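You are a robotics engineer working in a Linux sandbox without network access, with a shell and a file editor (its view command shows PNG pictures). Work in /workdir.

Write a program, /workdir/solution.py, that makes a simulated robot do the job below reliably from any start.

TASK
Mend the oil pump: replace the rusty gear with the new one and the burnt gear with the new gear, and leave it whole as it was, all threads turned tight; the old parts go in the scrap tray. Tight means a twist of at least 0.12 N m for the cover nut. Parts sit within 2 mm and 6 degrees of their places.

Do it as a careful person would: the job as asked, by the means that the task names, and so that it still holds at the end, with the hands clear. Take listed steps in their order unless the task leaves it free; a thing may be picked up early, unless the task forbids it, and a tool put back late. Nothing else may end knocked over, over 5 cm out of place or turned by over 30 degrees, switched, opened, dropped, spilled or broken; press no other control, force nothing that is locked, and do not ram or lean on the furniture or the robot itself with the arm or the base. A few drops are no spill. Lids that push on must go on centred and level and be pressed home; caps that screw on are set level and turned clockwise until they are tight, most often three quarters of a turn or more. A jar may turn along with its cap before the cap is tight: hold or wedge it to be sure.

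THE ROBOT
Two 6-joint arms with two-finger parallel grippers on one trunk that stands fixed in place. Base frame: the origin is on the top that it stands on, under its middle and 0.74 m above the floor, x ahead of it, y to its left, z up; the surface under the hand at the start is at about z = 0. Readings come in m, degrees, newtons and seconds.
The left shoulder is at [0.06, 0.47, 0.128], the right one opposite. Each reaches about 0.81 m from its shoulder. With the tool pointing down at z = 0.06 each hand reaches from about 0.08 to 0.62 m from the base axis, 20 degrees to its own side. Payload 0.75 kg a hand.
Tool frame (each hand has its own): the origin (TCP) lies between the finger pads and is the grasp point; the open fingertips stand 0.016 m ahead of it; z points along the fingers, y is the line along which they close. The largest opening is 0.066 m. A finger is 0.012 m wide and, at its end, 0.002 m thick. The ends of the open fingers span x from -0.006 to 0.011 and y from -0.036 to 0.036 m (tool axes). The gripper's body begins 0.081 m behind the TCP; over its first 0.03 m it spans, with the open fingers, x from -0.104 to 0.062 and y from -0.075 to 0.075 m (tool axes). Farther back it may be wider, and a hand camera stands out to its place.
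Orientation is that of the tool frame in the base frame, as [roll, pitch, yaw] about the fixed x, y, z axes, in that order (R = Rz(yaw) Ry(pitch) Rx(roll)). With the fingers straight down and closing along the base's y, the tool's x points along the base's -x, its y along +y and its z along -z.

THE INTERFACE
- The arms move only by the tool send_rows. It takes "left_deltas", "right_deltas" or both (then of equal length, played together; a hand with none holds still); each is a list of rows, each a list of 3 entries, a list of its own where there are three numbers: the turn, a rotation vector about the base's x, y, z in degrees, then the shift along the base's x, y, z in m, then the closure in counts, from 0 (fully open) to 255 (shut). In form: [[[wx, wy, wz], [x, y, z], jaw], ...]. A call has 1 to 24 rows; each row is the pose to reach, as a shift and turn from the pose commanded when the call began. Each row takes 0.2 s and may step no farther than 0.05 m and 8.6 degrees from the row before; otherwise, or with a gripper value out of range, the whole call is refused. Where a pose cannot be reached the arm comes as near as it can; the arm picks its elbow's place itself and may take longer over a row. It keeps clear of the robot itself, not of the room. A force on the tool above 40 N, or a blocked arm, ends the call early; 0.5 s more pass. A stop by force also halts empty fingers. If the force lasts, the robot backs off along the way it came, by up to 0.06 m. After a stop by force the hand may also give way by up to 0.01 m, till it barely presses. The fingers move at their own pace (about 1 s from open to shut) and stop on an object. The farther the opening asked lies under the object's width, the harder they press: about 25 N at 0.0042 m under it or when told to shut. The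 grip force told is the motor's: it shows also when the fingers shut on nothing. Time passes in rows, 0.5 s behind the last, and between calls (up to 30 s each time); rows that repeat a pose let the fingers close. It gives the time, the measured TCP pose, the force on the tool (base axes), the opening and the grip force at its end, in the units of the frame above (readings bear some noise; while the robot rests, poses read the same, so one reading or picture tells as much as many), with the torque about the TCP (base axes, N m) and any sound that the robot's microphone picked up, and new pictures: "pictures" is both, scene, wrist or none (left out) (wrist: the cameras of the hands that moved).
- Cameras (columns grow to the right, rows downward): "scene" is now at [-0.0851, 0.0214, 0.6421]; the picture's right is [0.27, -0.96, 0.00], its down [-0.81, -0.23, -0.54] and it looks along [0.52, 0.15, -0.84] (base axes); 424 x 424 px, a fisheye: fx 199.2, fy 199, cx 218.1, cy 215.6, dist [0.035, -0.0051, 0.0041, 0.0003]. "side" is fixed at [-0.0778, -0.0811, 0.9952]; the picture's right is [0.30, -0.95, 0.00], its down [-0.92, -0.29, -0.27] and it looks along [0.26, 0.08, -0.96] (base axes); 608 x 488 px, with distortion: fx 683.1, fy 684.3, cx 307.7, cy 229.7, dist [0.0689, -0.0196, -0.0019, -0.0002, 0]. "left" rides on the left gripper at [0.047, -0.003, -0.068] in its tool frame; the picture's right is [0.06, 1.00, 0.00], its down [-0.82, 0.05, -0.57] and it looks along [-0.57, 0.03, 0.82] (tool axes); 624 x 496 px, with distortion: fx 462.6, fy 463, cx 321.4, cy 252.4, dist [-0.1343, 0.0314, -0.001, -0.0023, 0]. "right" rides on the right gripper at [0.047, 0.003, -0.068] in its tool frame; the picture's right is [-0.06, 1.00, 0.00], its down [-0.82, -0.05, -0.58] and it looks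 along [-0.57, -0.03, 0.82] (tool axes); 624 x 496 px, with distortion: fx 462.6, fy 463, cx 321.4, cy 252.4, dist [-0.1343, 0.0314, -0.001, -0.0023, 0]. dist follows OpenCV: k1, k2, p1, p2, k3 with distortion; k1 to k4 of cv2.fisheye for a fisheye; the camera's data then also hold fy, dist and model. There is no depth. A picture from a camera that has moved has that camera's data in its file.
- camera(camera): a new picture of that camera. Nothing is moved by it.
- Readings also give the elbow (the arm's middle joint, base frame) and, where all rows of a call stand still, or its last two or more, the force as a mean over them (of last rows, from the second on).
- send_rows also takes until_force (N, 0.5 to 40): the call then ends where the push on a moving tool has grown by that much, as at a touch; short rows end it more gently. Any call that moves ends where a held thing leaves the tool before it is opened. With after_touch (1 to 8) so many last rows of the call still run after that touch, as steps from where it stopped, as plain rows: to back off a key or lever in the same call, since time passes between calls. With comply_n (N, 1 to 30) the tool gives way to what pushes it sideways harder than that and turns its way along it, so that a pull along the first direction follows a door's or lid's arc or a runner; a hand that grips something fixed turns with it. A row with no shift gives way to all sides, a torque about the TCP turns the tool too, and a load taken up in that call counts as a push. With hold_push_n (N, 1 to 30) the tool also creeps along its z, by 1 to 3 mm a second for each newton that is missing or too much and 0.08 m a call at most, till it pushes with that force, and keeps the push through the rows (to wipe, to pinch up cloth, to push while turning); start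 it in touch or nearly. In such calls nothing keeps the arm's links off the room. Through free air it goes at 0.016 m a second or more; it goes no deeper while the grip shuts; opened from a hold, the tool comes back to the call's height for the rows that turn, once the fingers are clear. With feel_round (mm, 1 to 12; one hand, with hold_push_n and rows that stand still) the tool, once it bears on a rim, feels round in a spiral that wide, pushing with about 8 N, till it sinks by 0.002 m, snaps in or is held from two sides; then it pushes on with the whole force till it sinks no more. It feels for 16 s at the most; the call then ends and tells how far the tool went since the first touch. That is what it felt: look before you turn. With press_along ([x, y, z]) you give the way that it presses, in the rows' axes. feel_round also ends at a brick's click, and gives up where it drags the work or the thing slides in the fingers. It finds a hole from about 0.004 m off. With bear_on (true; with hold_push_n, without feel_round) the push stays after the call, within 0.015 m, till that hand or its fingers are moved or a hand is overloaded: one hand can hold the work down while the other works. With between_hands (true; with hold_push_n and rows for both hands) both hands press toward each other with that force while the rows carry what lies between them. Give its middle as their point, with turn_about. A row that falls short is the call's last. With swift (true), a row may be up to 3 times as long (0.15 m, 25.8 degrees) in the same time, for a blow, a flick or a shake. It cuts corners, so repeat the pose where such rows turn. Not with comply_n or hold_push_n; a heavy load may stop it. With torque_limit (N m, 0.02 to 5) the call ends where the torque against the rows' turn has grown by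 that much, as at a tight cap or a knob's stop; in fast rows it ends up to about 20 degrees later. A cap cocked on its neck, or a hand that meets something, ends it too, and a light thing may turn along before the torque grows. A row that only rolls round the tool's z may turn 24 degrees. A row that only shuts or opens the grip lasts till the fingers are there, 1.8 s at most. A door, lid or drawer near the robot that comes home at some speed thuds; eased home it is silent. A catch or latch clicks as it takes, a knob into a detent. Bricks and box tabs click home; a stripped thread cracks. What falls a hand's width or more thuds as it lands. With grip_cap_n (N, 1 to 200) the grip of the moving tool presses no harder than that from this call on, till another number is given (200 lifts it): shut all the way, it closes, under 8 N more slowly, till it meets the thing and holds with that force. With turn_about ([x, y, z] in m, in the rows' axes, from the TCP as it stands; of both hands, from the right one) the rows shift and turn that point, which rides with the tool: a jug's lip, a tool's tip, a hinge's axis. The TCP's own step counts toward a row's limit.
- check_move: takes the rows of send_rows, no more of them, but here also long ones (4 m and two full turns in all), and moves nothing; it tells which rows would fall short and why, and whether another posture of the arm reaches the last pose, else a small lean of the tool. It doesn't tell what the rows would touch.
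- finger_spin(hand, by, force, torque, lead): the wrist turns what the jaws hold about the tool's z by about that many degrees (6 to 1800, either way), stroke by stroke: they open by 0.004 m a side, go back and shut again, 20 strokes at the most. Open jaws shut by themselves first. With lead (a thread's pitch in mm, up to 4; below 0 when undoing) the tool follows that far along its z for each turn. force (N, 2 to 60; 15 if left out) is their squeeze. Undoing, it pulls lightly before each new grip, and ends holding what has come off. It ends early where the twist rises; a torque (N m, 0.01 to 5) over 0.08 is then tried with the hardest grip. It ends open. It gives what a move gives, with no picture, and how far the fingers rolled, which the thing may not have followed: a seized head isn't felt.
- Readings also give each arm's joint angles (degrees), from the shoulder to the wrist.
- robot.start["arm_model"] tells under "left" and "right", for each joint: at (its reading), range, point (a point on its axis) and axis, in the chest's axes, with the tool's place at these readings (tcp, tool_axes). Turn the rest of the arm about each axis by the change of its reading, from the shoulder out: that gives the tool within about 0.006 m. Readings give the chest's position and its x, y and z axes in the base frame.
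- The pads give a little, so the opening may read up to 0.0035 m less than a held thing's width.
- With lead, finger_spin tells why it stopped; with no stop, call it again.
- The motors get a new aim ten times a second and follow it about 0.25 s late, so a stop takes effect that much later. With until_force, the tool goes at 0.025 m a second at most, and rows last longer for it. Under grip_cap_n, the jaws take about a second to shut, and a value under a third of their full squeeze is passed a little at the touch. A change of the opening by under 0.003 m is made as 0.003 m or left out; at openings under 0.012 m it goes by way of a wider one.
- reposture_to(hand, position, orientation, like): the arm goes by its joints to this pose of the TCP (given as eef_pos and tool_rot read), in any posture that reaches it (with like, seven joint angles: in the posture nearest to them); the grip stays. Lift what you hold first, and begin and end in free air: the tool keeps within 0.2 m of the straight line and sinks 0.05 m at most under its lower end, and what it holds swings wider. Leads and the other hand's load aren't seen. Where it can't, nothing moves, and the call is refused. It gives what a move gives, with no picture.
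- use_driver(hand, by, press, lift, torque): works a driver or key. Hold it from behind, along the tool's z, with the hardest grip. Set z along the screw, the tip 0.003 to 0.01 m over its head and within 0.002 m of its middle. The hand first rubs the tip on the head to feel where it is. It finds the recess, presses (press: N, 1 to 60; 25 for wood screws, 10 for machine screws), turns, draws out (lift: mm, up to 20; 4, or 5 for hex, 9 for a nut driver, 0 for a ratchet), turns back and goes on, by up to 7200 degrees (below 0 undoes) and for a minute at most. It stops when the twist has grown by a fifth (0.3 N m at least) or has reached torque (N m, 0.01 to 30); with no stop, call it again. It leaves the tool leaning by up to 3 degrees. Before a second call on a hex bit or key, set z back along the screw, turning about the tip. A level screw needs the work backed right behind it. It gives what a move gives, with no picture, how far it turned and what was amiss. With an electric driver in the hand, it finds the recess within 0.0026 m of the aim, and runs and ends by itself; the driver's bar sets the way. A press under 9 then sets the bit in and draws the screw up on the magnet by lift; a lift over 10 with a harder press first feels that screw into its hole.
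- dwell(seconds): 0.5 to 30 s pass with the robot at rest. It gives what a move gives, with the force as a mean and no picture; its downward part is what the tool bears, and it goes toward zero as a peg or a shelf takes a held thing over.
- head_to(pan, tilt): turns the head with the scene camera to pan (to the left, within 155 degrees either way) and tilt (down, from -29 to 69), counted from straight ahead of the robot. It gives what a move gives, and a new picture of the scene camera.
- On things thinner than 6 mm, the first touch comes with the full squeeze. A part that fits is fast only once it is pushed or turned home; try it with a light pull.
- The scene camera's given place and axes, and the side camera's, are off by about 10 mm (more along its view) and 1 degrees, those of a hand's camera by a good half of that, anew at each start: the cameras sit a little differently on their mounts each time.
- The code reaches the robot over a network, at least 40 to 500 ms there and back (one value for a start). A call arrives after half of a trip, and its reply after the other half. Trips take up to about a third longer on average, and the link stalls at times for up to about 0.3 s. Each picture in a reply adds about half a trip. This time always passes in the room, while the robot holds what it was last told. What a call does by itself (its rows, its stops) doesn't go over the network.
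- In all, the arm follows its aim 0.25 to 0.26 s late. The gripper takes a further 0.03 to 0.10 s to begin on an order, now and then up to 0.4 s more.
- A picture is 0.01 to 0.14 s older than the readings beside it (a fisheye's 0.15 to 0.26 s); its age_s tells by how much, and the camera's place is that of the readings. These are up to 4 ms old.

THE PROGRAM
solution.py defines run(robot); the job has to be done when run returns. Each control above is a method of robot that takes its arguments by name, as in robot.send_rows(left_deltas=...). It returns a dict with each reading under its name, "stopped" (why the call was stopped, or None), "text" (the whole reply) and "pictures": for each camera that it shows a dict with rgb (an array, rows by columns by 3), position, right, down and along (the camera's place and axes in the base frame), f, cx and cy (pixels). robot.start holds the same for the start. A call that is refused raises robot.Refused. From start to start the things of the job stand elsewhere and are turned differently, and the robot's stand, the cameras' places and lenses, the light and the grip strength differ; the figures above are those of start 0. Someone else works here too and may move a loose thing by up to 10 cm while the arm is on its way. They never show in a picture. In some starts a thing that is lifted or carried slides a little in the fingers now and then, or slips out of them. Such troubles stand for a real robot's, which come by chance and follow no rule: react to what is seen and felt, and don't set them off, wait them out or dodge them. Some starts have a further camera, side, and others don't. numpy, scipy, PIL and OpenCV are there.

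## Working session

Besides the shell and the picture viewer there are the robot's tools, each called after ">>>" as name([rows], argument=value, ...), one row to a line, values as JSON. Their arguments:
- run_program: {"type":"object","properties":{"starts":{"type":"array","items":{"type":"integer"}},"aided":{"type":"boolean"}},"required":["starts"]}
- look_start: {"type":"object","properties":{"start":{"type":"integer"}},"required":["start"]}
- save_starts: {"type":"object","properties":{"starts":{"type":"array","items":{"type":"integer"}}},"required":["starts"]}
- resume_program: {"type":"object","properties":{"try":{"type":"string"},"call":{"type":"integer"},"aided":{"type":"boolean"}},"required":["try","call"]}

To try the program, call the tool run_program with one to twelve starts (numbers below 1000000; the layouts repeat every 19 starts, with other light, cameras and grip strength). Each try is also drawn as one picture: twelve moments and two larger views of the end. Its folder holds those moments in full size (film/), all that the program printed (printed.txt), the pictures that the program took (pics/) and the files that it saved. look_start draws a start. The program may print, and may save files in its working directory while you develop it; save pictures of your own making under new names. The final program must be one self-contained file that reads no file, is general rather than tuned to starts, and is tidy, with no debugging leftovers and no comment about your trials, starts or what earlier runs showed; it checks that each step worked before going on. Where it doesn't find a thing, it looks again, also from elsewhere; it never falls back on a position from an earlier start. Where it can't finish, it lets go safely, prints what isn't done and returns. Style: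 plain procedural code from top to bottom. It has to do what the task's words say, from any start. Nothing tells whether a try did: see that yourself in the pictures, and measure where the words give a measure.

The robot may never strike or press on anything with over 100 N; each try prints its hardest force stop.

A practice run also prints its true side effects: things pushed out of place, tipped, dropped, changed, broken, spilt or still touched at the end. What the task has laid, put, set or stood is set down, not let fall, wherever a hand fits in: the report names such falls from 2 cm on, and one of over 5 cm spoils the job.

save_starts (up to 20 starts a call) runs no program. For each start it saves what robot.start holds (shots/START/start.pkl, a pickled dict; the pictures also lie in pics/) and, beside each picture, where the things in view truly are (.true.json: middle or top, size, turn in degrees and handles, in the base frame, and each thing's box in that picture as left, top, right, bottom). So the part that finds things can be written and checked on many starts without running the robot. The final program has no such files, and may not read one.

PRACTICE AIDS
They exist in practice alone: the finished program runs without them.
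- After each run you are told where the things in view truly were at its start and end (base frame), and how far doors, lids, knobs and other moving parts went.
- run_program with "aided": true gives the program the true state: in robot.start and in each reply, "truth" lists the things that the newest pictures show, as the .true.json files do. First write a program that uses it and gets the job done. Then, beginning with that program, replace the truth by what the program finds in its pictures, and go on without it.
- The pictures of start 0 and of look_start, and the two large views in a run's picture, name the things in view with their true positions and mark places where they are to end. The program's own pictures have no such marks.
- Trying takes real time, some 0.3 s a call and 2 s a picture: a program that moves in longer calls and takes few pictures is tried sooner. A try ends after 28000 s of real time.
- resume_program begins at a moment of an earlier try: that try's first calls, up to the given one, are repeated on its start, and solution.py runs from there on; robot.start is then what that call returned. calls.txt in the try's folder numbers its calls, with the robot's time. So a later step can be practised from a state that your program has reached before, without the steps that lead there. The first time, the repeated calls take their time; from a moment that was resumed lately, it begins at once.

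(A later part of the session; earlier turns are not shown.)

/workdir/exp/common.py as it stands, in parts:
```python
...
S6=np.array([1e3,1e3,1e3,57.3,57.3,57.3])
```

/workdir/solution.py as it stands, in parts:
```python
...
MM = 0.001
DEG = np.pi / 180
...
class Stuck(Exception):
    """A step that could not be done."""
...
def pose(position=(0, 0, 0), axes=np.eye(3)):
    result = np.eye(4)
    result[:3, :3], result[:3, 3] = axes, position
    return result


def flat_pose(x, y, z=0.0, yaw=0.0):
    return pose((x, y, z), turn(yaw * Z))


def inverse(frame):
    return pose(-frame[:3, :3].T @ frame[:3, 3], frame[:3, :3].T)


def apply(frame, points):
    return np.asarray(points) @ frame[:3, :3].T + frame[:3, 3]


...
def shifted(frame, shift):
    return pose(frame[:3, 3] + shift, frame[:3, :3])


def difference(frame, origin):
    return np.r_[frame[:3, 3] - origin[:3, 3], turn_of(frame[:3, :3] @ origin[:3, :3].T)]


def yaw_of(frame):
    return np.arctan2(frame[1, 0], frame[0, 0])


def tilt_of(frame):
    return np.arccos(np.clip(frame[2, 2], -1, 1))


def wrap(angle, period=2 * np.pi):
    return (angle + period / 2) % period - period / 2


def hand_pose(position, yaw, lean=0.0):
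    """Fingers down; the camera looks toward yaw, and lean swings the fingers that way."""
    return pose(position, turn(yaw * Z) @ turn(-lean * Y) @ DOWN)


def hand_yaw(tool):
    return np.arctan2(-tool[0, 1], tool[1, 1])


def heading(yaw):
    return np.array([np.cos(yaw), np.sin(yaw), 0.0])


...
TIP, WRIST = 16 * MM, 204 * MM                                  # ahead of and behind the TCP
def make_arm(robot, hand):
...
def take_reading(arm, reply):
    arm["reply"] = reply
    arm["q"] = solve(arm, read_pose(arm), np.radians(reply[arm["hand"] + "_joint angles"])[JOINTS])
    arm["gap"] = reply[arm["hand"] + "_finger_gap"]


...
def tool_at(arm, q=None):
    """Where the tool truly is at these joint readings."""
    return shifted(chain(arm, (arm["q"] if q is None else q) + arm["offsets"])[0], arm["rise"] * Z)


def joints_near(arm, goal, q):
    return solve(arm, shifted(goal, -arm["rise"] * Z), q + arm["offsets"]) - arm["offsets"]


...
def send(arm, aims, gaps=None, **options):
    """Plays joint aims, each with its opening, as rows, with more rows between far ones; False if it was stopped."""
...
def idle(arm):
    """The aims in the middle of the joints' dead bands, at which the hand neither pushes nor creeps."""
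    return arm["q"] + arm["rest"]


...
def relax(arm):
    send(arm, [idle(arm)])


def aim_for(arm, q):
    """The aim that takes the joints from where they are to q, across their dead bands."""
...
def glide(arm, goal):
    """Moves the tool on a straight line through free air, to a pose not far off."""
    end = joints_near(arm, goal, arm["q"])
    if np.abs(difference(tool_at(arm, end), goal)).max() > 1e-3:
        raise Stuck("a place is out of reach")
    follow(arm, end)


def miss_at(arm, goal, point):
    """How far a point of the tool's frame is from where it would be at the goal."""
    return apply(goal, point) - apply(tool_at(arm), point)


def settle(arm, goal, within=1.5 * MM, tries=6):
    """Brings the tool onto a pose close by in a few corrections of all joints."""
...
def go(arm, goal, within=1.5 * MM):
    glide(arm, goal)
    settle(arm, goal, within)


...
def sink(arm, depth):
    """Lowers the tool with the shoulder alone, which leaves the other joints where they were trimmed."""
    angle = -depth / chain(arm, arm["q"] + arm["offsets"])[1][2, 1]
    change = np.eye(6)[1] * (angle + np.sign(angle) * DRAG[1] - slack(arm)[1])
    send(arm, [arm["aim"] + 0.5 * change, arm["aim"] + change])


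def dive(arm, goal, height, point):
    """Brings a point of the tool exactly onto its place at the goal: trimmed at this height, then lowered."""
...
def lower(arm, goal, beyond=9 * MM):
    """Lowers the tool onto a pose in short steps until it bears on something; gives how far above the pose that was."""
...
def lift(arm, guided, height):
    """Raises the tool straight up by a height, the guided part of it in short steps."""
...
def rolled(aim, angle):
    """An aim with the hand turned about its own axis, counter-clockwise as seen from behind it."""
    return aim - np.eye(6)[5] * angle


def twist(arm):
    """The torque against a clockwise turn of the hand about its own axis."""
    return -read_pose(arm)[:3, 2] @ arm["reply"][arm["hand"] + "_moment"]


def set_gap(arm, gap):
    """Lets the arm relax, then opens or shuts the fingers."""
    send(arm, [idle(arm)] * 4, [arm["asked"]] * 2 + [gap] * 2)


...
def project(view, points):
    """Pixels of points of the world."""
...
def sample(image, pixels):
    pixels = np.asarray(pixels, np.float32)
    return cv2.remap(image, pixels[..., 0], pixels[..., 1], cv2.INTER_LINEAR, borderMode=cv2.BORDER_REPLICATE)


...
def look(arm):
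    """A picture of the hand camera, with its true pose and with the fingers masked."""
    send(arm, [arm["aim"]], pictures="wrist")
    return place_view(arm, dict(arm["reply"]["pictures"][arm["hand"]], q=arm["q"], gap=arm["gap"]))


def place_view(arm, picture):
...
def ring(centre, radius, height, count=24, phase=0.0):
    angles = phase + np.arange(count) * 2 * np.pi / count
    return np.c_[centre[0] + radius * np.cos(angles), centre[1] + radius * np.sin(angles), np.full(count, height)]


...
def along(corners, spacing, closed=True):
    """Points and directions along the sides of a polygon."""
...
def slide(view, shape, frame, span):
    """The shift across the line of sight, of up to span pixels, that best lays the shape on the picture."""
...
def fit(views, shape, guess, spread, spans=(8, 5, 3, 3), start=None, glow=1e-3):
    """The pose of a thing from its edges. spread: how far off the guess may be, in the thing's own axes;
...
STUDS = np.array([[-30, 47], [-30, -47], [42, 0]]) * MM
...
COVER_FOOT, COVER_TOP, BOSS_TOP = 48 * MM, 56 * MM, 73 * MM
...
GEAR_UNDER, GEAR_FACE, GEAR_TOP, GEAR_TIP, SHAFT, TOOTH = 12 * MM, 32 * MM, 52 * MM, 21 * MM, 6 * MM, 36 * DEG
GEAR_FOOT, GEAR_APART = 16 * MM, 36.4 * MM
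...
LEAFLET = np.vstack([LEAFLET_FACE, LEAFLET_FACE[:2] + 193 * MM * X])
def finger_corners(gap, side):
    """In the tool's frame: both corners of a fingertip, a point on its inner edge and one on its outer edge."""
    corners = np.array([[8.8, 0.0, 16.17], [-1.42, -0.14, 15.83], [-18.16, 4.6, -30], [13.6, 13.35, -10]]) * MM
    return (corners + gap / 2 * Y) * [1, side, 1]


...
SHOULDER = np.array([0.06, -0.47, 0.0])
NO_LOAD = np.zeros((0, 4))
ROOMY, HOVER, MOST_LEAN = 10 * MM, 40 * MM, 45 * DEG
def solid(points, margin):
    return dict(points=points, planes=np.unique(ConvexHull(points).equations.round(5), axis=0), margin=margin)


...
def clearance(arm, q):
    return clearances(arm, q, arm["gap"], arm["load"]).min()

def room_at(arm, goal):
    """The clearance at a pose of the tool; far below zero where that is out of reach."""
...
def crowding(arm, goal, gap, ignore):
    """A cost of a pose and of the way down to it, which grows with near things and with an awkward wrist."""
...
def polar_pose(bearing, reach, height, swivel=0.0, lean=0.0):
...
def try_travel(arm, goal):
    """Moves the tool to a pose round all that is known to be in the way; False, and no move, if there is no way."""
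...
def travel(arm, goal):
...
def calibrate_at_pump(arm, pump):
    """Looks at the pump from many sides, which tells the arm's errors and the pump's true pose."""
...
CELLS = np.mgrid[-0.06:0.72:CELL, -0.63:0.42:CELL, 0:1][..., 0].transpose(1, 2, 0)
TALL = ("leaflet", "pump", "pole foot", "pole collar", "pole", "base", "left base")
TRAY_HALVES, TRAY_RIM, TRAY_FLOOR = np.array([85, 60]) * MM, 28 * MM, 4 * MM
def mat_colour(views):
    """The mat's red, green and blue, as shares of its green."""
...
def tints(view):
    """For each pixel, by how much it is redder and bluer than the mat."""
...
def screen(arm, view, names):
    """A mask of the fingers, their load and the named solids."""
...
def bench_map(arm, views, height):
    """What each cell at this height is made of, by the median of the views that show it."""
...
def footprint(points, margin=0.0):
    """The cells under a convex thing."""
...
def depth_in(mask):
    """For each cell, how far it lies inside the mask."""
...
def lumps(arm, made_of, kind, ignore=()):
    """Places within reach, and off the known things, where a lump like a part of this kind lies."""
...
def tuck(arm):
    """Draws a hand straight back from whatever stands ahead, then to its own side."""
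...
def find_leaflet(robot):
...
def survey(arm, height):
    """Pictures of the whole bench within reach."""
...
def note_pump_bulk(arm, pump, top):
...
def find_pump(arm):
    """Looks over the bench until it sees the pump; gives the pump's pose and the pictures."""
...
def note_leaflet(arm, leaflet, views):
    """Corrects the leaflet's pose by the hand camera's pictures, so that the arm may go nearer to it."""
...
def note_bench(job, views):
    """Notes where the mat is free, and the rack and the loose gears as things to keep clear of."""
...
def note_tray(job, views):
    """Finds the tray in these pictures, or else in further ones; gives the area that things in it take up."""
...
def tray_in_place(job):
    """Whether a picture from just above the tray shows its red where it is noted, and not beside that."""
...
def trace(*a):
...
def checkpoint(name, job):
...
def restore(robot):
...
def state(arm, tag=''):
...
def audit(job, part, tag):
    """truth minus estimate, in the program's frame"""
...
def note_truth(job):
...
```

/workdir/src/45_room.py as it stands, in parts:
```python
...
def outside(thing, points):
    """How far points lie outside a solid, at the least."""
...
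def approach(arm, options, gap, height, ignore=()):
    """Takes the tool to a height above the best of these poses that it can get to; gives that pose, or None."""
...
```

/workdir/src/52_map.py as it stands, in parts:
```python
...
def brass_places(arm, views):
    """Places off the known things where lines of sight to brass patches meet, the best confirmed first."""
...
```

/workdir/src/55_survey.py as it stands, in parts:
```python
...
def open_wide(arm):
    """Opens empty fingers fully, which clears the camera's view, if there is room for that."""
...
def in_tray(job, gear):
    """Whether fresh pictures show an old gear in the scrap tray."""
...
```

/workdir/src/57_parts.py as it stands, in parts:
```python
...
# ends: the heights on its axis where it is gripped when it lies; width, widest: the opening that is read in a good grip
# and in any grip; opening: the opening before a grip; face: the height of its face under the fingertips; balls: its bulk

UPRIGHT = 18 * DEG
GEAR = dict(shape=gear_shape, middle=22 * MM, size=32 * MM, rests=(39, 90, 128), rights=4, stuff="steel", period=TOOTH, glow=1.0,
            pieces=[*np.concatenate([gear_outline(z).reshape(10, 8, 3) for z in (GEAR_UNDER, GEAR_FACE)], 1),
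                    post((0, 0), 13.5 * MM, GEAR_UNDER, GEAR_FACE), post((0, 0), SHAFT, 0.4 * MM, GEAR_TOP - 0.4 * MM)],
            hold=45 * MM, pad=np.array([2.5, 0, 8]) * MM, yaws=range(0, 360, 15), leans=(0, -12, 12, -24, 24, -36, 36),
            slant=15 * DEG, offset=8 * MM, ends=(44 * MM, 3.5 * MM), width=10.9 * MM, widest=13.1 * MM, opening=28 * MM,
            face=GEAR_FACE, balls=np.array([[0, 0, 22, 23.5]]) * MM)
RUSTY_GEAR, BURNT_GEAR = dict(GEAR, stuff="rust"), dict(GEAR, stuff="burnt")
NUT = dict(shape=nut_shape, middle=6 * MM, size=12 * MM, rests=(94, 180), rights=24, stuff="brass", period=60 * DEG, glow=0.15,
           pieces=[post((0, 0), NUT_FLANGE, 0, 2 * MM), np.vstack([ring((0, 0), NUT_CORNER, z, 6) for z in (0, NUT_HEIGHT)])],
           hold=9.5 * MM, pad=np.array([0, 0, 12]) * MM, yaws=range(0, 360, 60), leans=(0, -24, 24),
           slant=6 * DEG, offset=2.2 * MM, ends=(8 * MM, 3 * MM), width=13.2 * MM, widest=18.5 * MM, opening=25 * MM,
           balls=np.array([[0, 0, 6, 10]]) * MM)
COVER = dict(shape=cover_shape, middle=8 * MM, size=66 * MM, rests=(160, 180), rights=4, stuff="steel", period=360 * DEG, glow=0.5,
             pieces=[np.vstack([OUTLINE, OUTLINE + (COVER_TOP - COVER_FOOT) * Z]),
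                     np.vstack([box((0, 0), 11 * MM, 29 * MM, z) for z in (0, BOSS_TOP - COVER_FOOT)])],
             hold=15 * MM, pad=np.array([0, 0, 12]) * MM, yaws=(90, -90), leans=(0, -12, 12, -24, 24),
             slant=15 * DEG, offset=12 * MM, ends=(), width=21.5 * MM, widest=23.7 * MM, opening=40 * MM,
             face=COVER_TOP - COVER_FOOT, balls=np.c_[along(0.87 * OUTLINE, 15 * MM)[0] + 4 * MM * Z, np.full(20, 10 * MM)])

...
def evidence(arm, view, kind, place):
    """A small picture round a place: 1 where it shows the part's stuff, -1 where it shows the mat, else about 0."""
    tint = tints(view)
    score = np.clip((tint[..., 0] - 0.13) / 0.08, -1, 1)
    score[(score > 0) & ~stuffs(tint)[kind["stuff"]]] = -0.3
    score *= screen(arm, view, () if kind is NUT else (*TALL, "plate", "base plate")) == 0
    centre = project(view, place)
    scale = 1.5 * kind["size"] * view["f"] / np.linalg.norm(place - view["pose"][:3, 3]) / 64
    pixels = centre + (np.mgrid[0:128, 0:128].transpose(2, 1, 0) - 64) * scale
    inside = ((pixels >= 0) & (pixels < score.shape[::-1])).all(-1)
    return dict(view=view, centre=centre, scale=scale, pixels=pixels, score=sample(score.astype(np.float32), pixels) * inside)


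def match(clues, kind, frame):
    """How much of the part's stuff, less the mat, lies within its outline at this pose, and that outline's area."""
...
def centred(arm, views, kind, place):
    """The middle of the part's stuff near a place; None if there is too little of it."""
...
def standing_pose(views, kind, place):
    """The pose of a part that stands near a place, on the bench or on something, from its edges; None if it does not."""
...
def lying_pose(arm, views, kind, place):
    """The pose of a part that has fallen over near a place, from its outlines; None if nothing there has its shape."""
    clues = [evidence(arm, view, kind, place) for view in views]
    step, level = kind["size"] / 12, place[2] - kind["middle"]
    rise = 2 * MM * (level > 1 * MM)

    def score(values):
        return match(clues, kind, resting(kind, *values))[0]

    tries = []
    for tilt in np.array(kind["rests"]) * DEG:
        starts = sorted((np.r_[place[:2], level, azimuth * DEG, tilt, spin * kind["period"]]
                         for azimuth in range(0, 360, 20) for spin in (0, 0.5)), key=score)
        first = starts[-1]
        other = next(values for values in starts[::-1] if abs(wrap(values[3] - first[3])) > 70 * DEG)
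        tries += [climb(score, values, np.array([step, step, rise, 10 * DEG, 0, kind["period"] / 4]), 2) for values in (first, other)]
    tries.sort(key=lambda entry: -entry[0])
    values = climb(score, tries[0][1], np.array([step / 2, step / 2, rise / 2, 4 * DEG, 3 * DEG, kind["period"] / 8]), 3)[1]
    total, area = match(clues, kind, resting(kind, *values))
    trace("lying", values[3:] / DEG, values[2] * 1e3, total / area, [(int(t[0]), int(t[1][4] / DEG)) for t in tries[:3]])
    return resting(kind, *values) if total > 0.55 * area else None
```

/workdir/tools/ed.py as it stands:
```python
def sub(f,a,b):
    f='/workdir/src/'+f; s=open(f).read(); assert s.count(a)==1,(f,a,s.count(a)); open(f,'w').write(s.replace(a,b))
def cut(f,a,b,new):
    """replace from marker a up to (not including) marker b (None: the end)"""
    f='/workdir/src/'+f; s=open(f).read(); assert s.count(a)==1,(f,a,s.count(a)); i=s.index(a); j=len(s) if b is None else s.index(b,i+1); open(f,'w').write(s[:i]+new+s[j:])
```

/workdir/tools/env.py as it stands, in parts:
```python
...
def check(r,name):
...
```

```bash
cd /workdir && cat > src/60_handle.py <<'EOF'
# ---------------------------------------------------------------- finding, gripping and setting down parts

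def make_part(name, kind):
    return dict(name=name, kind=kind, seat=None, pose=None, held=None, fitted=False)


def note_part(arm, part, frame, fitted=False):
    part["pose"], part["fitted"] = frame.copy(), fitted
    arm["room"][part["name"]] = solid(apply(frame, np.vstack(part["kind"]["pieces"])), 1 * MM)


def middle_of(part):
    return apply(part["pose"], part["kind"]["middle"] * Z)


def upright(part):
    return tilt_of(part["pose"]) < UPRIGHT


def raised(kind, place):
    """Whether a part with its middle at this place is up on the pump."""
    return place[2] > kind["middle"] + 13 * MM


def look_round(arm, place, size, yaws, count=2):
    """Close pictures of a thing, with the hand turned from the arm's bearing by the first of these yaws that it can take."""
    views, bearing = [], np.arctan2(*(place - SHOULDER)[1::-1])
    for height, yaw in itertools.product((0.055 + size, 0.1 + size), bearing + np.radians(yaws)):
        for lean in (0, -15 * DEG, 15 * DEG, -30 * DEG):
            goal = hand_pose(place + height * Z - (0.45 * size + height * np.tan(lean)) * heading(yaw), yaw, lean)
            if len(views) < count and room_at(arm, goal) > 5 * MM and try_travel(arm, goal):
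                open_wide(arm)
                views.append(look(arm))
                break
    return views


def inspect(arm, kind, place):
    """The pose of a part of this kind that stands or lies with its middle near a place; None if there is none."""
    if place[2] < kind["middle"] + 5 * MM:
        place = np.r_[place[:2], kind["middle"]]
    for _ in range(2):
        views, aimed = look_round(arm, place, kind["size"], (0, -70, 70, -35, 35, 130, -130)), place
        if not (kind["stuff"] == "steel" and raised(kind, place)):
            place = centred(arm, views, kind, place)
        if place is None or not views:
            return None
        if np.linalg.norm(place - aimed) < 15 * MM:
            break
    frame = standing_pose(views, kind, place)
    if frame is not None:
        return frame
    frame = lying_pose(arm, views, kind, place)
    if frame is None:
        return None
    across = np.degrees(np.arctan2(frame[1, 2], frame[0, 2]) - np.arctan2(*(place - SHOULDER)[1::-1]))
    views += look_round(arm, place, kind["size"], [across + angle for angle in (90, -90, 55, -125, 125, -55)])
    return lying_pose(arm, views, kind, place)


def likely_places(job, part):
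    """Where to look for a part: where it was last, and then wherever fresh pictures of the bench show its like."""
    arm, kind = job["arm"], part["kind"]
    last = tool_at(arm)[:3, 3] if part["pose"] is None else middle_of(part)
    yield from list(job["lumps"].values()) if part["pose"] is None else [last]
    for height in (0.22, 0.18):
        views = survey(arm, height) + look_round(arm, job["pump"][:3, 3], 0.13, (0, -90, 90, -45, 45), 3)
        arm["room"].pop(part["name"], None)
        note_bench(job, views)
        places = brass_places(arm, views) if kind is NUT else lumps(arm, bench_map(arm, views, kind["middle"]), kind, job["lumps"])
        trace("search", part["name"], np.array(places) * 1e3)
        yield from sorted(places, key=lambda place: np.linalg.norm(place - last))


def locate(job, part):
    """Finds a part, and notes its pose and whether that is in its seat."""
    arm, kind = job["arm"], part["kind"]
    for place in likely_places(job, part):
        frame = inspect(arm, kind, place)
        if frame is None:
            continue
        off = difference(frame, part["seat"])
        note_part(arm, part, frame, np.hypot(*off[:2]) < 3 * MM and abs(off[2]) < kind["play"] and tilt_of(frame) < 8 * DEG)
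        for name, lump in list(job["lumps"].items()):
            if np.hypot(*(lump - middle_of(part))[:2]) < kind["size"] + 10 * MM:
                del job["lumps"][name], arm["room"][name]
        audit(job, part, "located")
        return
    raise Stuck(f"the {part['name']} is not to be found")


def grip_pose(frame, height, pad, yaw, lean):
    """The tool's pose with a point of its pads on a part's axis at this height."""
    tool = hand_pose(apply(frame, height * Z), yaw, lean)
    return shifted(tool, -tool[:3, :3] @ pad)


def upright_grips(part):
    kind, frame = part["kind"], part["pose"]
    return [(grip_pose(frame, kind["hold"], kind["pad"], yaw_of(frame) + yaw * DEG, lean * DEG), (lean / 14) ** 2)
            for yaw in kind["yaws"] for lean in kind["leans"]]


def slant_of(held):
    """By how much a held part's axis is turned from the hand's, about the line along which the fingers close."""
    return np.arctan2(-held[0, 2], -held[2, 2])


def lying_grips(part):
    """Grips across either end of a lying part; they cost the more, the less they let the hand right it."""
    kind, frame, options = part["kind"], part["pose"], []
    finger = along(finger_corners(kind["width"], 1)[[3, 0, 1, 2]], 2 * MM, closed=False)[0]
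    yaws = np.arctan2(frame[1, 2], frame[0, 2]) + np.radians(range(0, 360, 180 if tilt_of(frame) < 165 * DEG else 30))
    for height, yaw, lean in itertools.product(kind["ends"], yaws, np.arange(-50, 51, 10) * DEG):
        goal = grip_pose(frame, height, np.array([3.5, 0, 11]) * MM, yaw, lean)
        local = apply(inverse(frame) @ goal, finger)
        on_teeth = (np.abs(local[:, 2] - GEAR["middle"]) < 11.5 * MM) & (np.hypot(*local[:, :2].T) < GEAR_TIP + 1.5 * MM)
        least = abs(slant_of(inverse(goal) @ frame)) - MOST_LEAN
        if kind is NUT or not on_teeth.any():
            options.append((goal, 6 * sum(rest * DEG < least for rest in (kind["rights"], *kind["rests"])) + 3 * lean ** 2))
    return options


def gripping(arm, kind):
    return kind["width"] - 3 * MM < arm["gap"] < kind["widest"]


def note_held(job, part, frame):
    arm, balls = job["arm"], part["kind"]["balls"]
    part["held"], part["fitted"], job["holding"] = inverse(tool_at(arm)) @ frame, False, part
    arm["load"] = np.c_[apply(part["held"], balls[:, :3]), balls[:, 3]]
    arm["room"].pop(part["name"], None)


def still_there(arm, part):
    """Whether a picture shows a loose part where it is noted; an upright one is measured anew."""
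    kind, view = part["kind"], look(arm)
    if upright(part):
        start = shifted(part["pose"], slide(view, kind["shape"], part["pose"], 16))
        found = fit([view], kind["shape"], part["pose"], [0.003, 0.003, 0.001, 0.002, 0.002, 0.1], start=start, glow=kind["glow"])
        trace("hover", part["name"], found["share"], found["count"], difference(found["pose"], part["pose"]) * S6)
        if found["share"] > 0.6:
            note_part(arm, part, found["pose"])
            return True
    total, area = match([evidence(arm, view, kind, middle_of(part))], kind, part["pose"])
    trace("hover outline", part["name"], total / max(area, 1))
    return total > 0.3 * area


def take(job, part):
    """Grips a part where it is noted, and lifts it."""
    arm, kind = job["arm"], part["kind"]
    on_pump = raised(kind, middle_of(part))
    around_it = [name for name, thing in arm["room"].items() if not part["fitted"] and outside(thing, middle_of(part)) < 3 * MM]
    set_gap(arm, kind["opening"])
    goal = approach(arm, upright_grips(part) if upright(part) else lying_grips(part), kind["opening"], HOVER, [part["name"], *around_it])
    if goal is None:
        raise Stuck(f"there is no room to grip the {part['name']}")
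    grip = inverse(part["pose"]) @ goal
    if not on_pump and not still_there(arm, part):
        raise Stuck(f"the {part['name']} has moved")
    goal = part["pose"] @ grip
    go(arm, shifted(goal, 18 * MM * Z), 1 * MM)
    go(arm, goal, 0.8 * MM)
    set_gap(arm, 0)
    state(arm, "gripped " + part["name"])
    if not gripping(arm, kind):
        part["fitted"] = False
        raise Stuck(f"the fingers shut to {arm['gap'] / MM:.1f} mm instead of on the {part['name']}")
    off_centre = apply(inverse(tool_at(arm)), apply(part["pose"], kind["hold" if upright(part) else "middle"] * Z))[1]
    note_held(job, part, shifted(part["pose"], -off_centre * tool_at(arm)[:3, 1]))
    lift(arm, 44 * MM * on_pump, 30 * MM + 44 * MM * on_pump)
    check_hold(job)


def slipped_out(job):
    return job["arm"]["gap"] < job["holding"]["kind"]["width"] - 5 * MM


def check_hold(job):
    if slipped_out(job):
        raise Stuck(f"the {job['holding']['name']} slipped out of the fingers")


def measure_hold(job):
    """Measures how the held part sits in the fingers, also if it has slid; False if the picture does not show that."""
    arm, part = job["arm"], job["holding"]
    kind, view = part["kind"], look(arm)
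    check_hold(job)
    noted = view["tool"] @ part["held"]
    near = [noted, shifted(noted, slide(view, kind["shape"], noted, 20))]
    far = [shifted(noted, view["tool"][:3, :3] @ [x, 0, z] * MM) for x in (-8, -4, 0, 4, 8) for z in (-4, 0, 4, 8)]
    for guesses, rise, tilt in ((near, 1 * MM, 0.04), (far, 3 * MM, 0.15)):
        found = max((fit([view], kind["shape"], guess, [2 * MM, 2 * MM, rise, tilt, tilt, 0.1], (10, 6, 4, 3, 3), glow=kind["glow"])
                     for guess in guesses), key=lambda entry: entry["count"])
        trace("hold", part["name"], found["share"], found["count"], difference(inverse(view["tool"]) @ found["pose"], part["held"]) * S6, arm["gap"] * 1e3)
        if found["share"] > 0.6 and found["count"] > 25:
            note_held(job, part, found["pose"])
            audit(job, part, "held")
            return True
    return False


def held_well(job):
    """Whether a picture shows the held part straight and centred enough in the fingers to be fitted."""
    part, kind = job["holding"], job["holding"]["kind"]
    if not measure_hold(job):
        return False
    off = apply(part["held"], kind["hold"] * Z) - kind["pad"]
    trace("held well?", off * 1e3, 180 - tilt_of(part["held"]) / DEG)
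    return np.pi - tilt_of(part["held"]) < kind["slant"] and np.linalg.norm(off * [1, 1, 0.5]) < kind["offset"]


def release(job, seat=None, gap=None):
    """Lets go of the held part: where it is, or fitted to the pump in a seat."""
    arm, part = job["arm"], job["holding"]
    job["holding"], arm["load"] = None, NO_LOAD
    note_part(arm, part, tool_at(arm) @ part["held"] if seat is None else seat, seat is not None)
    set_gap(arm, gap or part["kind"]["opening"])


def rise_clear(arm):
    glide(arm, shifted(tool_at(arm), HOVER * Z))


def resting_tool(part, spot, yaw, lean):
    """The tool's pose at which the held part touches down with its middle over a spot."""
    tool = hand_pose(np.zeros(3), yaw, lean)
    frame = tool @ part["held"]
    lowest = apply(frame, np.vstack(part["kind"]["pieces"]))[:, 2].min()
    return shifted(tool, spot - np.r_[apply(frame, part["kind"]["middle"] * Z)[:2], lowest])


def free_spots(job, radius):
    """Places on the mat with this much room round them, the handiest first."""
    free, roomy = job["free"].copy(), np.ones_like(job["free"])
    for name, thing in job["arm"]["room"].items():
        free &= ~footprint(thing["points"])
        if name in TALL and name != "pump":
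            roomy &= ~footprint(thing["points"])
    depth, reach = depth_in(free), np.linalg.norm(CELLS - SHOULDER, axis=-1)
    cost = np.linalg.norm(CELLS - job["pump"][:3, 3], axis=-1) - 5 * np.minimum(depth - radius, 25 * MM)
    cost += 3 * np.maximum(np.abs(reach - 0.34) - 0.1, 0) + 2 * np.maximum(0.11 - depth_in(roomy), 0)
    cost[(depth < radius) | (reach > 0.55)] = np.inf
    for _ in range(12):
        if np.isfinite(cost.min()):
            spot = CELLS.reshape(-1, 3)[cost.argmin()]
            cost[np.linalg.norm(CELLS - spot, axis=-1) < 35 * MM] = np.inf
            yield spot


def set_down(job):
    """Sets the held part on a free place of the mat, as nearly upright as the hand can turn it."""
    arm, part = job["arm"], job["holding"]
    kind, slant = part["kind"], slant_of(part["held"])
    for tilt in np.radians((0, kind["rights"], *kind["rests"])):
        lean = slant - np.sign(slant) * tilt
        for spot in free_spots(job, kind["size"] + 4 * MM) if abs(lean) < MOST_LEAN + 8 * DEG else ():
            options = [(resting_tool(part, spot, yaw * DEG, lean), 0.1 * abs(wrap(yaw * DEG - hand_yaw(tool_at(arm)))))
                       for yaw in range(0, 360, 20)]
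            goal = approach(arm, options, kind["opening"], 28 * MM)
            if goal is None:
                continue
            if abs(slant) < 40 * DEG and measure_hold(job):
                goal = resting_tool(part, spot, hand_yaw(goal), lean + np.clip(slant_of(part["held"]) - slant, -0.2, 0.2))
            check_hold(job)
            go(arm, shifted(goal, 14 * MM * Z), 2.5 * MM)
            height = lower(arm, goal)
            trace("set down", part["name"], spot * 1e3, "tilt", tilt / DEG, "lean", lean / DEG, "height", height * 1e3)
            check_hold(job)
            if height < 11 * MM:
                release(job)
                return rise_clear(arm)
            rise_clear(arm)
    raise Stuck(f"there is no free place for the {part['name']}")


def pick_up(job, part):
    """Takes a part so that it can be fitted, unless it is; one that lies or is held askew is first stood on a free place."""
    for _ in range(7):
        if job["holding"] is part:
            set_down(job)
        locate(job, part)
        if part["fitted"]:
            return
        take(job, part)
        if upright(part) and held_well(job):
            return
    raise Stuck(f"the {part['name']} cannot be gripped straight")


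EOF
cat > src/65_job.py <<'EOF'
# ---------------------------------------------------------------- the nuts

LEAD = 1.25 * MM / (360 * DEG)      # how far a nut rises as it turns
NUT_FREE = 63.5 * MM                # the height of a nut's foot where it leaves the thread
TIGHT = 0.2                         # the twist, beyond that of a running nut, at which tightening ends


def nut_strokes(arm, nut, frame):
    """The grip on a nut on a stud at which its counter-clockwise strokes begin, and their angle."""
    for stroke in (120, 60):
        costs = {yaw: crowding(arm, grip_pose(frame, NUT["hold"], NUT["pad"], yaw_of(frame) + yaw * DEG, 0), NUT["opening"],
                               (nut["name"], "cover", "stud 1", "stud 2", "stud 3")) for yaw in range(0, 360, 15)}
        cost, first = min((max(costs[(yaw + step) % 360] for step in range(0, stroke + 1, 15)), yaw) for yaw in NUT["yaws"])
        if cost < np.inf:
            trace("strokes", nut["name"], first, stroke, cost)
            return grip_pose(frame, NUT["hold"], NUT["pad"], yaw_of(frame) + first * DEG, 0), stroke * DEG
    raise Stuck(f"there is no room to turn the {nut['name']}")


def comes_free(arm):
    """Whether a light pull lifts the gripped nut by more than the arm gives."""
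    start, rise = tool_at(arm), 0.0
    for least in (1 * MM, 3.5 * MM, 6.5 * MM):
        send(arm, [aim_for(arm, joints_near(arm, shifted(start, (rise + 8 * MM) * Z), arm["q"]))] * 2)
        rise = tool_at(arm)[2, 3] - start[2, 3]
        trace("pull", rise * 1e3, arm["gap"] * 1e3)
        if rise < least:
            return False
    return True


def turn_nut(arm, nut, angle):
    """Shuts the fingers on a nut on its stud and turns it counter-clockwise by the angle."""
    if arm["asked"]:
        send(arm, [idle(arm), idle(arm), rolled(idle(arm), angle)], [arm["asked"], 0, 0])
    else:
        send(arm, [rolled(arm["aim"], angle)])
    if not gripping(arm, NUT):
        nut["fitted"] = False
        raise Stuck(f"the fingers are not on the {nut['name']}")
    nut["pose"][2, 3] = np.clip(nut["pose"][2, 3] + LEAD * angle, COVER_TOP, NUT_FREE)


def reach_nut(arm, goal):
    """Brings the open fingers round a nut on its stud: from above, or by rolling back if they are there."""
    if np.linalg.norm(miss_at(arm, goal, TIP * Z)) > 8 * MM:
        set_gap(arm, NUT["opening"])
        travel(arm, shifted(goal, HOVER * Z))
        return dive(arm, goal, 12 * MM, TIP * Z)
    back = rolled(idle(arm), arm["q"][5] - joints_near(arm, goal, arm["q"])[5])
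    send(arm, [idle(arm)] * 3 + [back], [arm["asked"]] * 2 + [NUT["opening"]] * 2)
    if np.linalg.norm(miss_at(arm, goal, TIP * Z)) > 1.8 * MM:
        trace("  resettle", miss_at(arm, goal, TIP * Z) * 1e3)
        settle(arm, goal, 1.2 * MM)


def unscrew(job, nut):
    """Turns a nut off its stud and lifts it."""
    arm = job["arm"]
    begin, stroke = nut_strokes(arm, nut, nut["pose"])
    grip = inverse(nut["pose"]) @ begin
    for count in range(round(10 * 360 * DEG / stroke)):
        reach_nut(arm, nut["pose"] @ grip)
        turn_nut(arm, nut, stroke)
        if count < 1 or abs(arm["gap"] - NUT["width"]) > 1 * MM: state(arm, "stroke")
        if nut["pose"][2, 3] > NUT_FREE - 0.5 * MM:
            held = inverse(tool_at(arm)) @ pose(nut["pose"][:3, 3], tool_at(arm)[:3, :3] @ grip[:3, :3].T)
            if comes_free(arm):
                trace("free after", count + 1, held[:3, 3] * 1e3)
                note_held(job, nut, tool_at(arm) @ held)
                lift(arm, 0, 25 * MM)
                return check_hold(job)
    raise Stuck(f"the {nut['name']} does not come off")


def start_nut(job, nut):
    """Sets the held nut on its stud and turns it until the thread has caught."""
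    arm = job["arm"]
    loose = shifted(nut["seat"], (NUT_FREE - COVER_TOP) * Z)
    begin, stroke = nut_strokes(arm, nut, loose)
    end = hand_pose(begin[:3, 3], hand_yaw(begin) + stroke)
    for _ in range(4):
        travel(arm, shifted(end, 25 * MM * Z))
        if not held_well(job):
            raise Stuck(f"the {nut['name']} has slid in the fingers")
        dive(arm, shifted(end, loose[:3, 3] - apply(end, nut["held"][:3, 3])), 5 * MM, nut["held"][:3, 3])
        sink(arm, 4 * MM)
        if measure_hold(job) and np.hypot(*difference(tool_at(arm) @ nut["held"], loose)[:2]) < 2.2 * MM:
            trace("on stud", difference(tool_at(arm) @ nut["held"], loose)[:3] * 1e3)
            frame = flat_pose(*loose[:2, 3], NUT_FREE - LEAD * stroke, yaw_of(tool_at(arm) @ nut["held"]))
            send(arm, [rolled(arm["aim"], -stroke)])
            caught = not comes_free(arm)
            check_hold(job)
            if caught:
                return release(job, frame)
        lift(arm, 16 * MM, 20 * MM)
    raise Stuck(f"the {nut['name']} does not catch its thread")


def tighten(job, nut):
    """Runs a nut down in long strokes, and in short steps near its seat, until the twist rises or the flats slip."""
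    arm = job["arm"]
    begin, stroke = nut_strokes(arm, nut, nut["pose"])
    grip, running = inverse(nut["pose"]) @ hand_pose(begin[:3, 3], hand_yaw(begin) + stroke), []
    for count in range(round(10 * 360 * DEG / stroke)):
        reach_nut(arm, nut["pose"] @ grip)
        rest, narrowest = stroke, np.inf
        while rest > 1 * DEG:
            to_go = (nut["pose"][2, 3] - COVER_TOP) / LEAD
            step = np.clip(to_go - 30 * DEG, 5 * DEG, rest)
            turn_nut(arm, nut, -step)
            rest, narrowest = rest - step, min(narrowest, arm["gap"])
            rise = twist(arm) - np.median(running[:15] or [0.08])
            running.append(twist(arm))
            if rise > 0.06: trace("   twist", rise, arm["gap"] * 1e3)
            if rise > TIGHT or rise > TIGHT / 2 and arm["gap"] > narrowest + 0.6 * MM:
                trace("tight after", count, (stroke - rest) / DEG, "running", np.median(running[:15]))
                state(arm, "tight")
                if to_go - step > 360 * DEG:
                    unscrew(job, nut)
                    raise Stuck(f"the {nut['name']} binds above its seat")
                set_gap(arm, NUT["opening"])
                note_part(arm, nut, nut["pose"], True)
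                return rise_clear(arm)
    nut["fitted"] = False
    raise Stuck(f"the {nut['name']} does not get tight")


# ---------------------------------------------------------------- the gears and the cover

def gear_in_seat(views, seat):
    """The stuff of the gear in a seat (None if it is empty), and its pose from the beat of colour round its teeth."""
    beats, hubs = [], []
    for view in views:
        hub, teeth = (project(view, apply(seat, ring((0, 0), radius, GEAR_FACE, 120)))[None] for radius in (11 * MM, 18.5 * MM))
        colour = np.median(sample(view["smooth"], hub)[0], 0)
        unlike = np.minimum(np.linalg.norm(sample(view["smooth"], teeth)[0] - colour, axis=1) / np.linalg.norm(colour), 0.4)
        beats.append(-(unlike * np.exp(2j * np.pi * np.arange(120) / 12)).mean())
        hubs.append(np.median(sample(tints(view), hub)[0], 0))
    trace("  seat", np.abs(beats), np.angle(beats) / 10 / DEG, np.round(hubs, 2).tolist())
    red, blue = np.mean(hubs, 0)
    stuff = None if abs(np.mean(beats)) < 0.03 else "rust" if red > 0.55 else "burnt" if blue > 0.04 else "steel"
    return stuff, seat @ flat_pose(0, 0, 0, np.angle(np.mean(beats)) / 10)


def look_inside(job):
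    """For both seats of the open pump, the stuff and the pose of the gear in it."""
    arm, pump = job["arm"], job["pump"]
    views = look_round(arm, pump[:3, 3] + COVER_FOOT * Z, 30 * MM, (-60, 60, 0, -30, 30))
    if not views:
        raise Stuck("there is no room to look into the pump")
    return [gear_in_seat(views, pump @ flat_pose(0, side * GEAR_APART / 2, GEAR_FOOT)) for side in (1, -1)]


def tell_gears_apart(job):
    """Notes which seat holds which old gear."""
    inside = dict(look_inside(job))
    for old, new in zip(job["old"], job["new"]):
        if old["kind"]["stuff"] not in inside:
            raise Stuck(f"the {old['name']} is not to be seen in the pump")
        old["seat"] = new["seat"] = inside[old["kind"]["stuff"]]
        note_part(job["arm"], old, old["seat"], True)


def check_seat(job, gear):
    """Notes whether a gear is in its seat, and turns that seat so that it meshes with the gear beside it."""
    (stuff, frame), (other, beside) = sorted(look_inside(job), key=lambda entry: np.linalg.norm((entry[1] - gear["seat"])[:3, 3]))
    if stuff == gear["kind"]["stuff"]:
        note_part(job["arm"], gear, frame, True)
    elif other is not None:
        spin = wrap(TOOTH / 2 - yaw_of(inverse(job["pump"]) @ beside) - yaw_of(inverse(job["pump"]) @ gear["seat"]), TOOTH)
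        trace("mesh", spin / DEG)
        gear["seat"] = gear["seat"] @ flat_pose(0, 0, 0, spin)
    gear["fitted"] = stuff == gear["kind"]["stuff"]


def insert(job):
    """Lowers the held gear or cover into its seat, lets it settle, and feels with the fingertips that it is home."""
    arm, part, depth = job["arm"], job["holding"], 20 * MM
    kind = part["kind"]
    seats = [part["seat"] @ flat_pose(0, 0, 0, spin) for spin in np.arange(0, 359 * DEG, kind["period"])]
    goal = approach(arm, [(seat @ inverse(part["held"]), 0.0) for seat in seats], kind["opening"], depth + 22 * MM)
    if goal is None:
        raise Stuck(f"there is no room to fit the {part['name']}")
    seat = goal @ part["held"]
    measure_hold(job)
    goal = seat @ inverse(part["held"])
    dive(arm, shifted(goal, (depth - 4 * MM) * Z), 8 * MM, apply(part["held"], 10 * MM * Z))
    height = lower(arm, goal)
    trace("inserted", part["name"], height * 1e3)
    check_hold(job)
    if height > 14 * MM:
        lift(arm, 10 * MM, 28 * MM)
        raise Stuck(f"the {part['name']} does not go in")
    release(job, seat, kind["width"] + 6 * MM)
    tips = apply(inverse(part["held"]), np.vstack([finger_corners(arm["gap"], side)[:2] for side in (1, -1)]))
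    height = lower(arm, shifted(goal, (kind["face"] - tips[:, 2].min()) * Z))
    trace("face", part["name"], height * 1e3)
    rise_clear(arm)
    if height > 3 * MM:
        note_part(arm, part, shifted(seat, height * Z))
        take(job, part)
        raise Stuck(f"the {part['name']} does not go home")


def scrap(job, gear, end):
    """Takes an old gear to one end (1 or -1) of the scrap tray."""
    arm = job["arm"]
    if job["holding"] is not gear:
        if not gear["fitted"]:
            check_seat(job, gear)
        if not gear["fitted"]:
            if in_tray(job, gear):
                return
            locate(job, gear)
        take(job, gear)
    options = []
    for along_tray, across, swivel, lean in itertools.product((36 * end, 20 * end, 0), (-12, 0, 12), (-20, 0, 20), (39, 48, 57)):
        spot = apply(job["tray"], [along_tray * MM, across * MM, TRAY_FLOOR])
        yaw = np.arctan2(*(spot - SHOULDER)[1::-1]) + swivel * DEG
        options.append((resting_tool(gear, spot, yaw, lean * DEG), (36 - abs(along_tray)) / 8 + abs(across) / 20 + (lean - 39) / 15))
    goal = approach(arm, options, GEAR["opening"], HOVER, ["tray"])
    if goal is None:
        raise Stuck("the scrap tray is out of reach")
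    check_hold(job)
    if not tray_in_place(job):
        note_tray(job, [])
        raise Stuck("the scrap tray has moved")
    go(arm, shifted(goal, 14 * MM * Z), 2.5 * MM)
    height = lower(arm, goal)
    trace("into tray", height * 1e3)
    release(job)
    rise_clear(arm)
    if not in_tray(job, gear):
        raise Stuck(f"the {gear['name']} is not to be seen in the tray")


def fit_gear(job, gear):
    if job["holding"] is not gear:
        check_seat(job, gear)
    if not gear["fitted"]:
        pick_up(job, gear)
    if not gear["fitted"]:
        insert(job)
        check_seat(job, gear)
    if not gear["fitted"]:
        raise Stuck(f"the {gear['name']} is not to be seen in its seat")


def fit_cover(job, cover):
    pick_up(job, cover)
    if not cover["fitted"]:
        insert(job)


def fit_nut(job, nut):
    if not nut["fitted"]:
        pick_up(job, nut)
    if not nut["fitted"]:
        start_nut(job, nut)
    tighten(job, nut)


def take_off(job, part):
    """Takes a nut or the cover off the pump and sets it on the mat."""
    if job["holding"] is not part:
        if not part["fitted"]:
            locate(job, part)
        if not raised(part["kind"], middle_of(part)):
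            return
        if part["fitted"] and part["kind"] is NUT:
            unscrew(job, part)
        else:
            take(job, part)
    set_down(job)


# ---------------------------------------------------------------- the job

def look_over_bench(job):
    """Finds the things on the bench, and calibrates the arm against the pump."""
    arm = job["arm"]
    leaflet = find_leaflet(arm["robot"])
    if leaflet is not None:
        arm["room"]["leaflet"] = solid(apply(leaflet, LEAFLET), 25 * MM)
    pump, views = find_pump(arm)
    arm["mat"] = mat_colour(views)
    note_pump_bulk(arm, pump, BOSS_TOP)
    pump, closer = calibrate_at_pump(arm, pump)
    note_pump_bulk(arm, pump, BOSS_TOP)
    job["pump"], views = pump, [place_view(arm, view) for view in views + closer]
    if leaflet is not None:
        note_leaflet(arm, leaflet, views)
    note_tray(job, views)
    note_bench(job, views)
    note_pump_bulk(arm, pump, COVER_FOOT)
    for part, place in zip((job["cover"], *job["nuts"]), [(0, 0, COVER_FOOT), *np.c_[STUDS, np.full(3, COVER_TOP)]]):
        part["seat"] = pump @ flat_pose(*place)
        note_part(arm, part, part["seat"], True)


def recover(job):
    """After a mishap: notes where a lost part will have landed, and brings the hand up into free air."""
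    arm, part = job["arm"], job["holding"]
    relax(arm)
    if part is not None and slipped_out(job):
        x, y, z = apply(tool_at(arm) @ part["held"], part["kind"]["middle"] * Z)
        below = [thing for name, thing in arm["room"].items() if name in ("cover", "pump", "plate")]
        level = next((height for height in np.arange(z, 0, -MM) if any(outside(thing, [x, y, height]) < 0 for thing in below)), 0.0)
        job["holding"], arm["load"] = None, NO_LOAD
        note_part(arm, part, flat_pose(x, y, level))
    if job["holding"] is None and arm["asked"] < NUT["opening"]:
        set_gap(arm, max(arm["gap"] + 8 * MM, NUT["opening"]))
    if clearance(arm, arm["q"]) < ROOMY:
        lift(arm, 16 * MM, HOVER)


def persist(job, step, *details):
    """Does a step, and takes it up again after a mishap; False if it could not be done."""
    for attempt in range(8):
        try:
            if attempt:
                recover(job)
            step(job, *details)
            return True
        except (Stuck, job["arm"]["robot"].Refused) as trouble:
            print(f"Trouble: {trouble}.")
            trace("TROUBLE", trouble, job["arm"]["reply"]["stopped"])
    return False


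def let_go(job):
    """Sets down whatever the hand still holds."""
    if job["holding"] is not None:
        set_down(job)


def draw_back(job):
    travel(job["arm"], polar_pose(0, 0.2, 0.24))


def make_job(robot):
    arm, left = make_arm(robot, "right"), make_arm(robot, "left")
    tuck(left)
    take_reading(arm, left["reply"])
    tuck(arm)
    return dict(arm=arm, lumps={}, holding=None, cover=make_part("cover", COVER),
                nuts=[make_part(f"nut {number}", NUT) for number in (1, 2, 3)],
                old=[make_part("rusty gear", RUSTY_GEAR), make_part("burnt gear", BURNT_GEAR)],
                new=[make_part(f"new gear {number}", GEAR) for number in (1, 2)])


def steps_of(job):
    steps = [("find the things on the bench", look_over_bench)]
    steps += [(f"take off the {part['name']}", take_off, part) for part in (*job["nuts"], job["cover"])]
    steps += [("tell the old gears apart", tell_gears_apart)]
    for old, new, end in zip(job["old"], job["new"], (1, -1)):
        steps += [(f"put the {old['name']} in the scrap tray", scrap, old, end), (f"fit the {new['name']}", fit_gear, new)]
    steps += [("fit the cover", fit_cover, job["cover"])]
    return steps + [(f"fit and tighten the {nut['name']}", fit_nut, nut) for nut in job["nuts"]]


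def run(robot):
    job = make_job(robot)
    steps = steps_of(job)
    while steps and persist(job, *steps[0][1:]):
        steps.pop(0)
    persist(job, let_go)
    persist(job, draw_back)
    print("Not done: " + "; ".join(step[0] for step in steps) + "." if steps else "The pump is mended.")
EOF
cat > exp/full.py <<'EOF'
def main(robot):
    if 'STATE' in globals(): job = restore(robot); first = job['next']
    else: job = make_job(robot); first = 0
    for k, step in enumerate(steps_of(job)):
        if k < first: continue
        if k == 1: note_truth(job)
        job['next'] = k; checkpoint('s%d' % k, job); trace('=== STEP', k, step[0], 't', job['arm']['reply'].get('t'))
        if not persist(job, *step[1:]): trace('DONE FAILED at', step[0]); break
    else: trace('DONE ok')
    persist(job, let_go); persist(job, draw_back)
EOF
python3 - <<'EOF'
exec(open('/workdir/tools/ed.py').read())
sub('57_parts.py','''face: the height of its face under the fingertips; balls: its bulk''','''face: the height of its face under the fingertips;
# play: how far above its seat it still counts as fitted; balls: its bulk''')
sub('57_parts.py','face=GEAR_FACE, balls','face=GEAR_FACE, play=3 * MM, balls')
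sub('57_parts.py','''           balls=np.array([[0, 0, 6, 10]]) * MM)''','''           play=11 * MM, balls=np.array([[0, 0, 6, 10]]) * MM)''')
sub('57_parts.py','face=COVER_TOP - COVER_FOOT, balls','face=COVER_TOP - COVER_FOOT, play=3 * MM,\n             balls')
sub('57_parts.py','''    score *= screen(arm, view, () if kind is NUT else (*TALL, "plate", "base plate")) == 0
''','''    alike = [name for name in (*TALL, "plate", "base plate") if kind["stuff"] == "steel" or name not in ("pump", "plate")]
    score *= screen(arm, view, () if kind is NUT else alike) == 0
''')
sub('57_parts.py','''    for tilt in np.array(kind["rests"]) * DEG:
''','''    for tilt in np.radians((8, 22, *kind["rests"]) if rise else kind["rests"]):
''')
EOF
cat exp/common.py | head -30; python3 tools/build.py exp/full.py && python3 -c "
import ast,sys
src=open('/workdir/solution.py').read()
try:
    import pyflakes.api; pyflakes.api.check(src,'s')
except ImportError: print('no pyflakes')
"
```

```text
def tr(arm,name):
    return [(t['centre'],t['yaw'],t['tilt']) for t in arm['reply'].get('truth',[]) if name in t['name'] and 'centre' in t]
def tip_pose(p,z,yaw=0,dx=0): return hand_pose(np.array((p[0],p[1],z+TIP))+dx*heading(yaw),yaw)
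S6=np.array([1e3,1e3,1e3,57.3,57.3,57.3])
no pyflakes
```

```bash
cd /workdir && python3 - <<'EOF'
exec(open('/workdir/tools/ed.py').read())
sub('65_job.py','''    """Sets down whatever the hand still holds."""
''','''    """Sets down whatever the hand still holds."""
    recover(job)
''')
cut('65_job.py','def run(robot):',None,'''def run(robot):
    job, undone, blocked = make_job(robot), [], False
    for label, step, *details in steps_of(job):
        if blocked or not persist(job, step, *details):
            undone.append(label)
            blocked = blocked or step is not scrap or details[0]["fitted"]
            persist(job, let_go)
    persist(job, draw_back)
    print("Not done: " + "; ".join(undone) + "." if undone else "The pump is mended.")
''')
EOF
python3 tools/build.py exp/full.py
```

```text
(no output)
```

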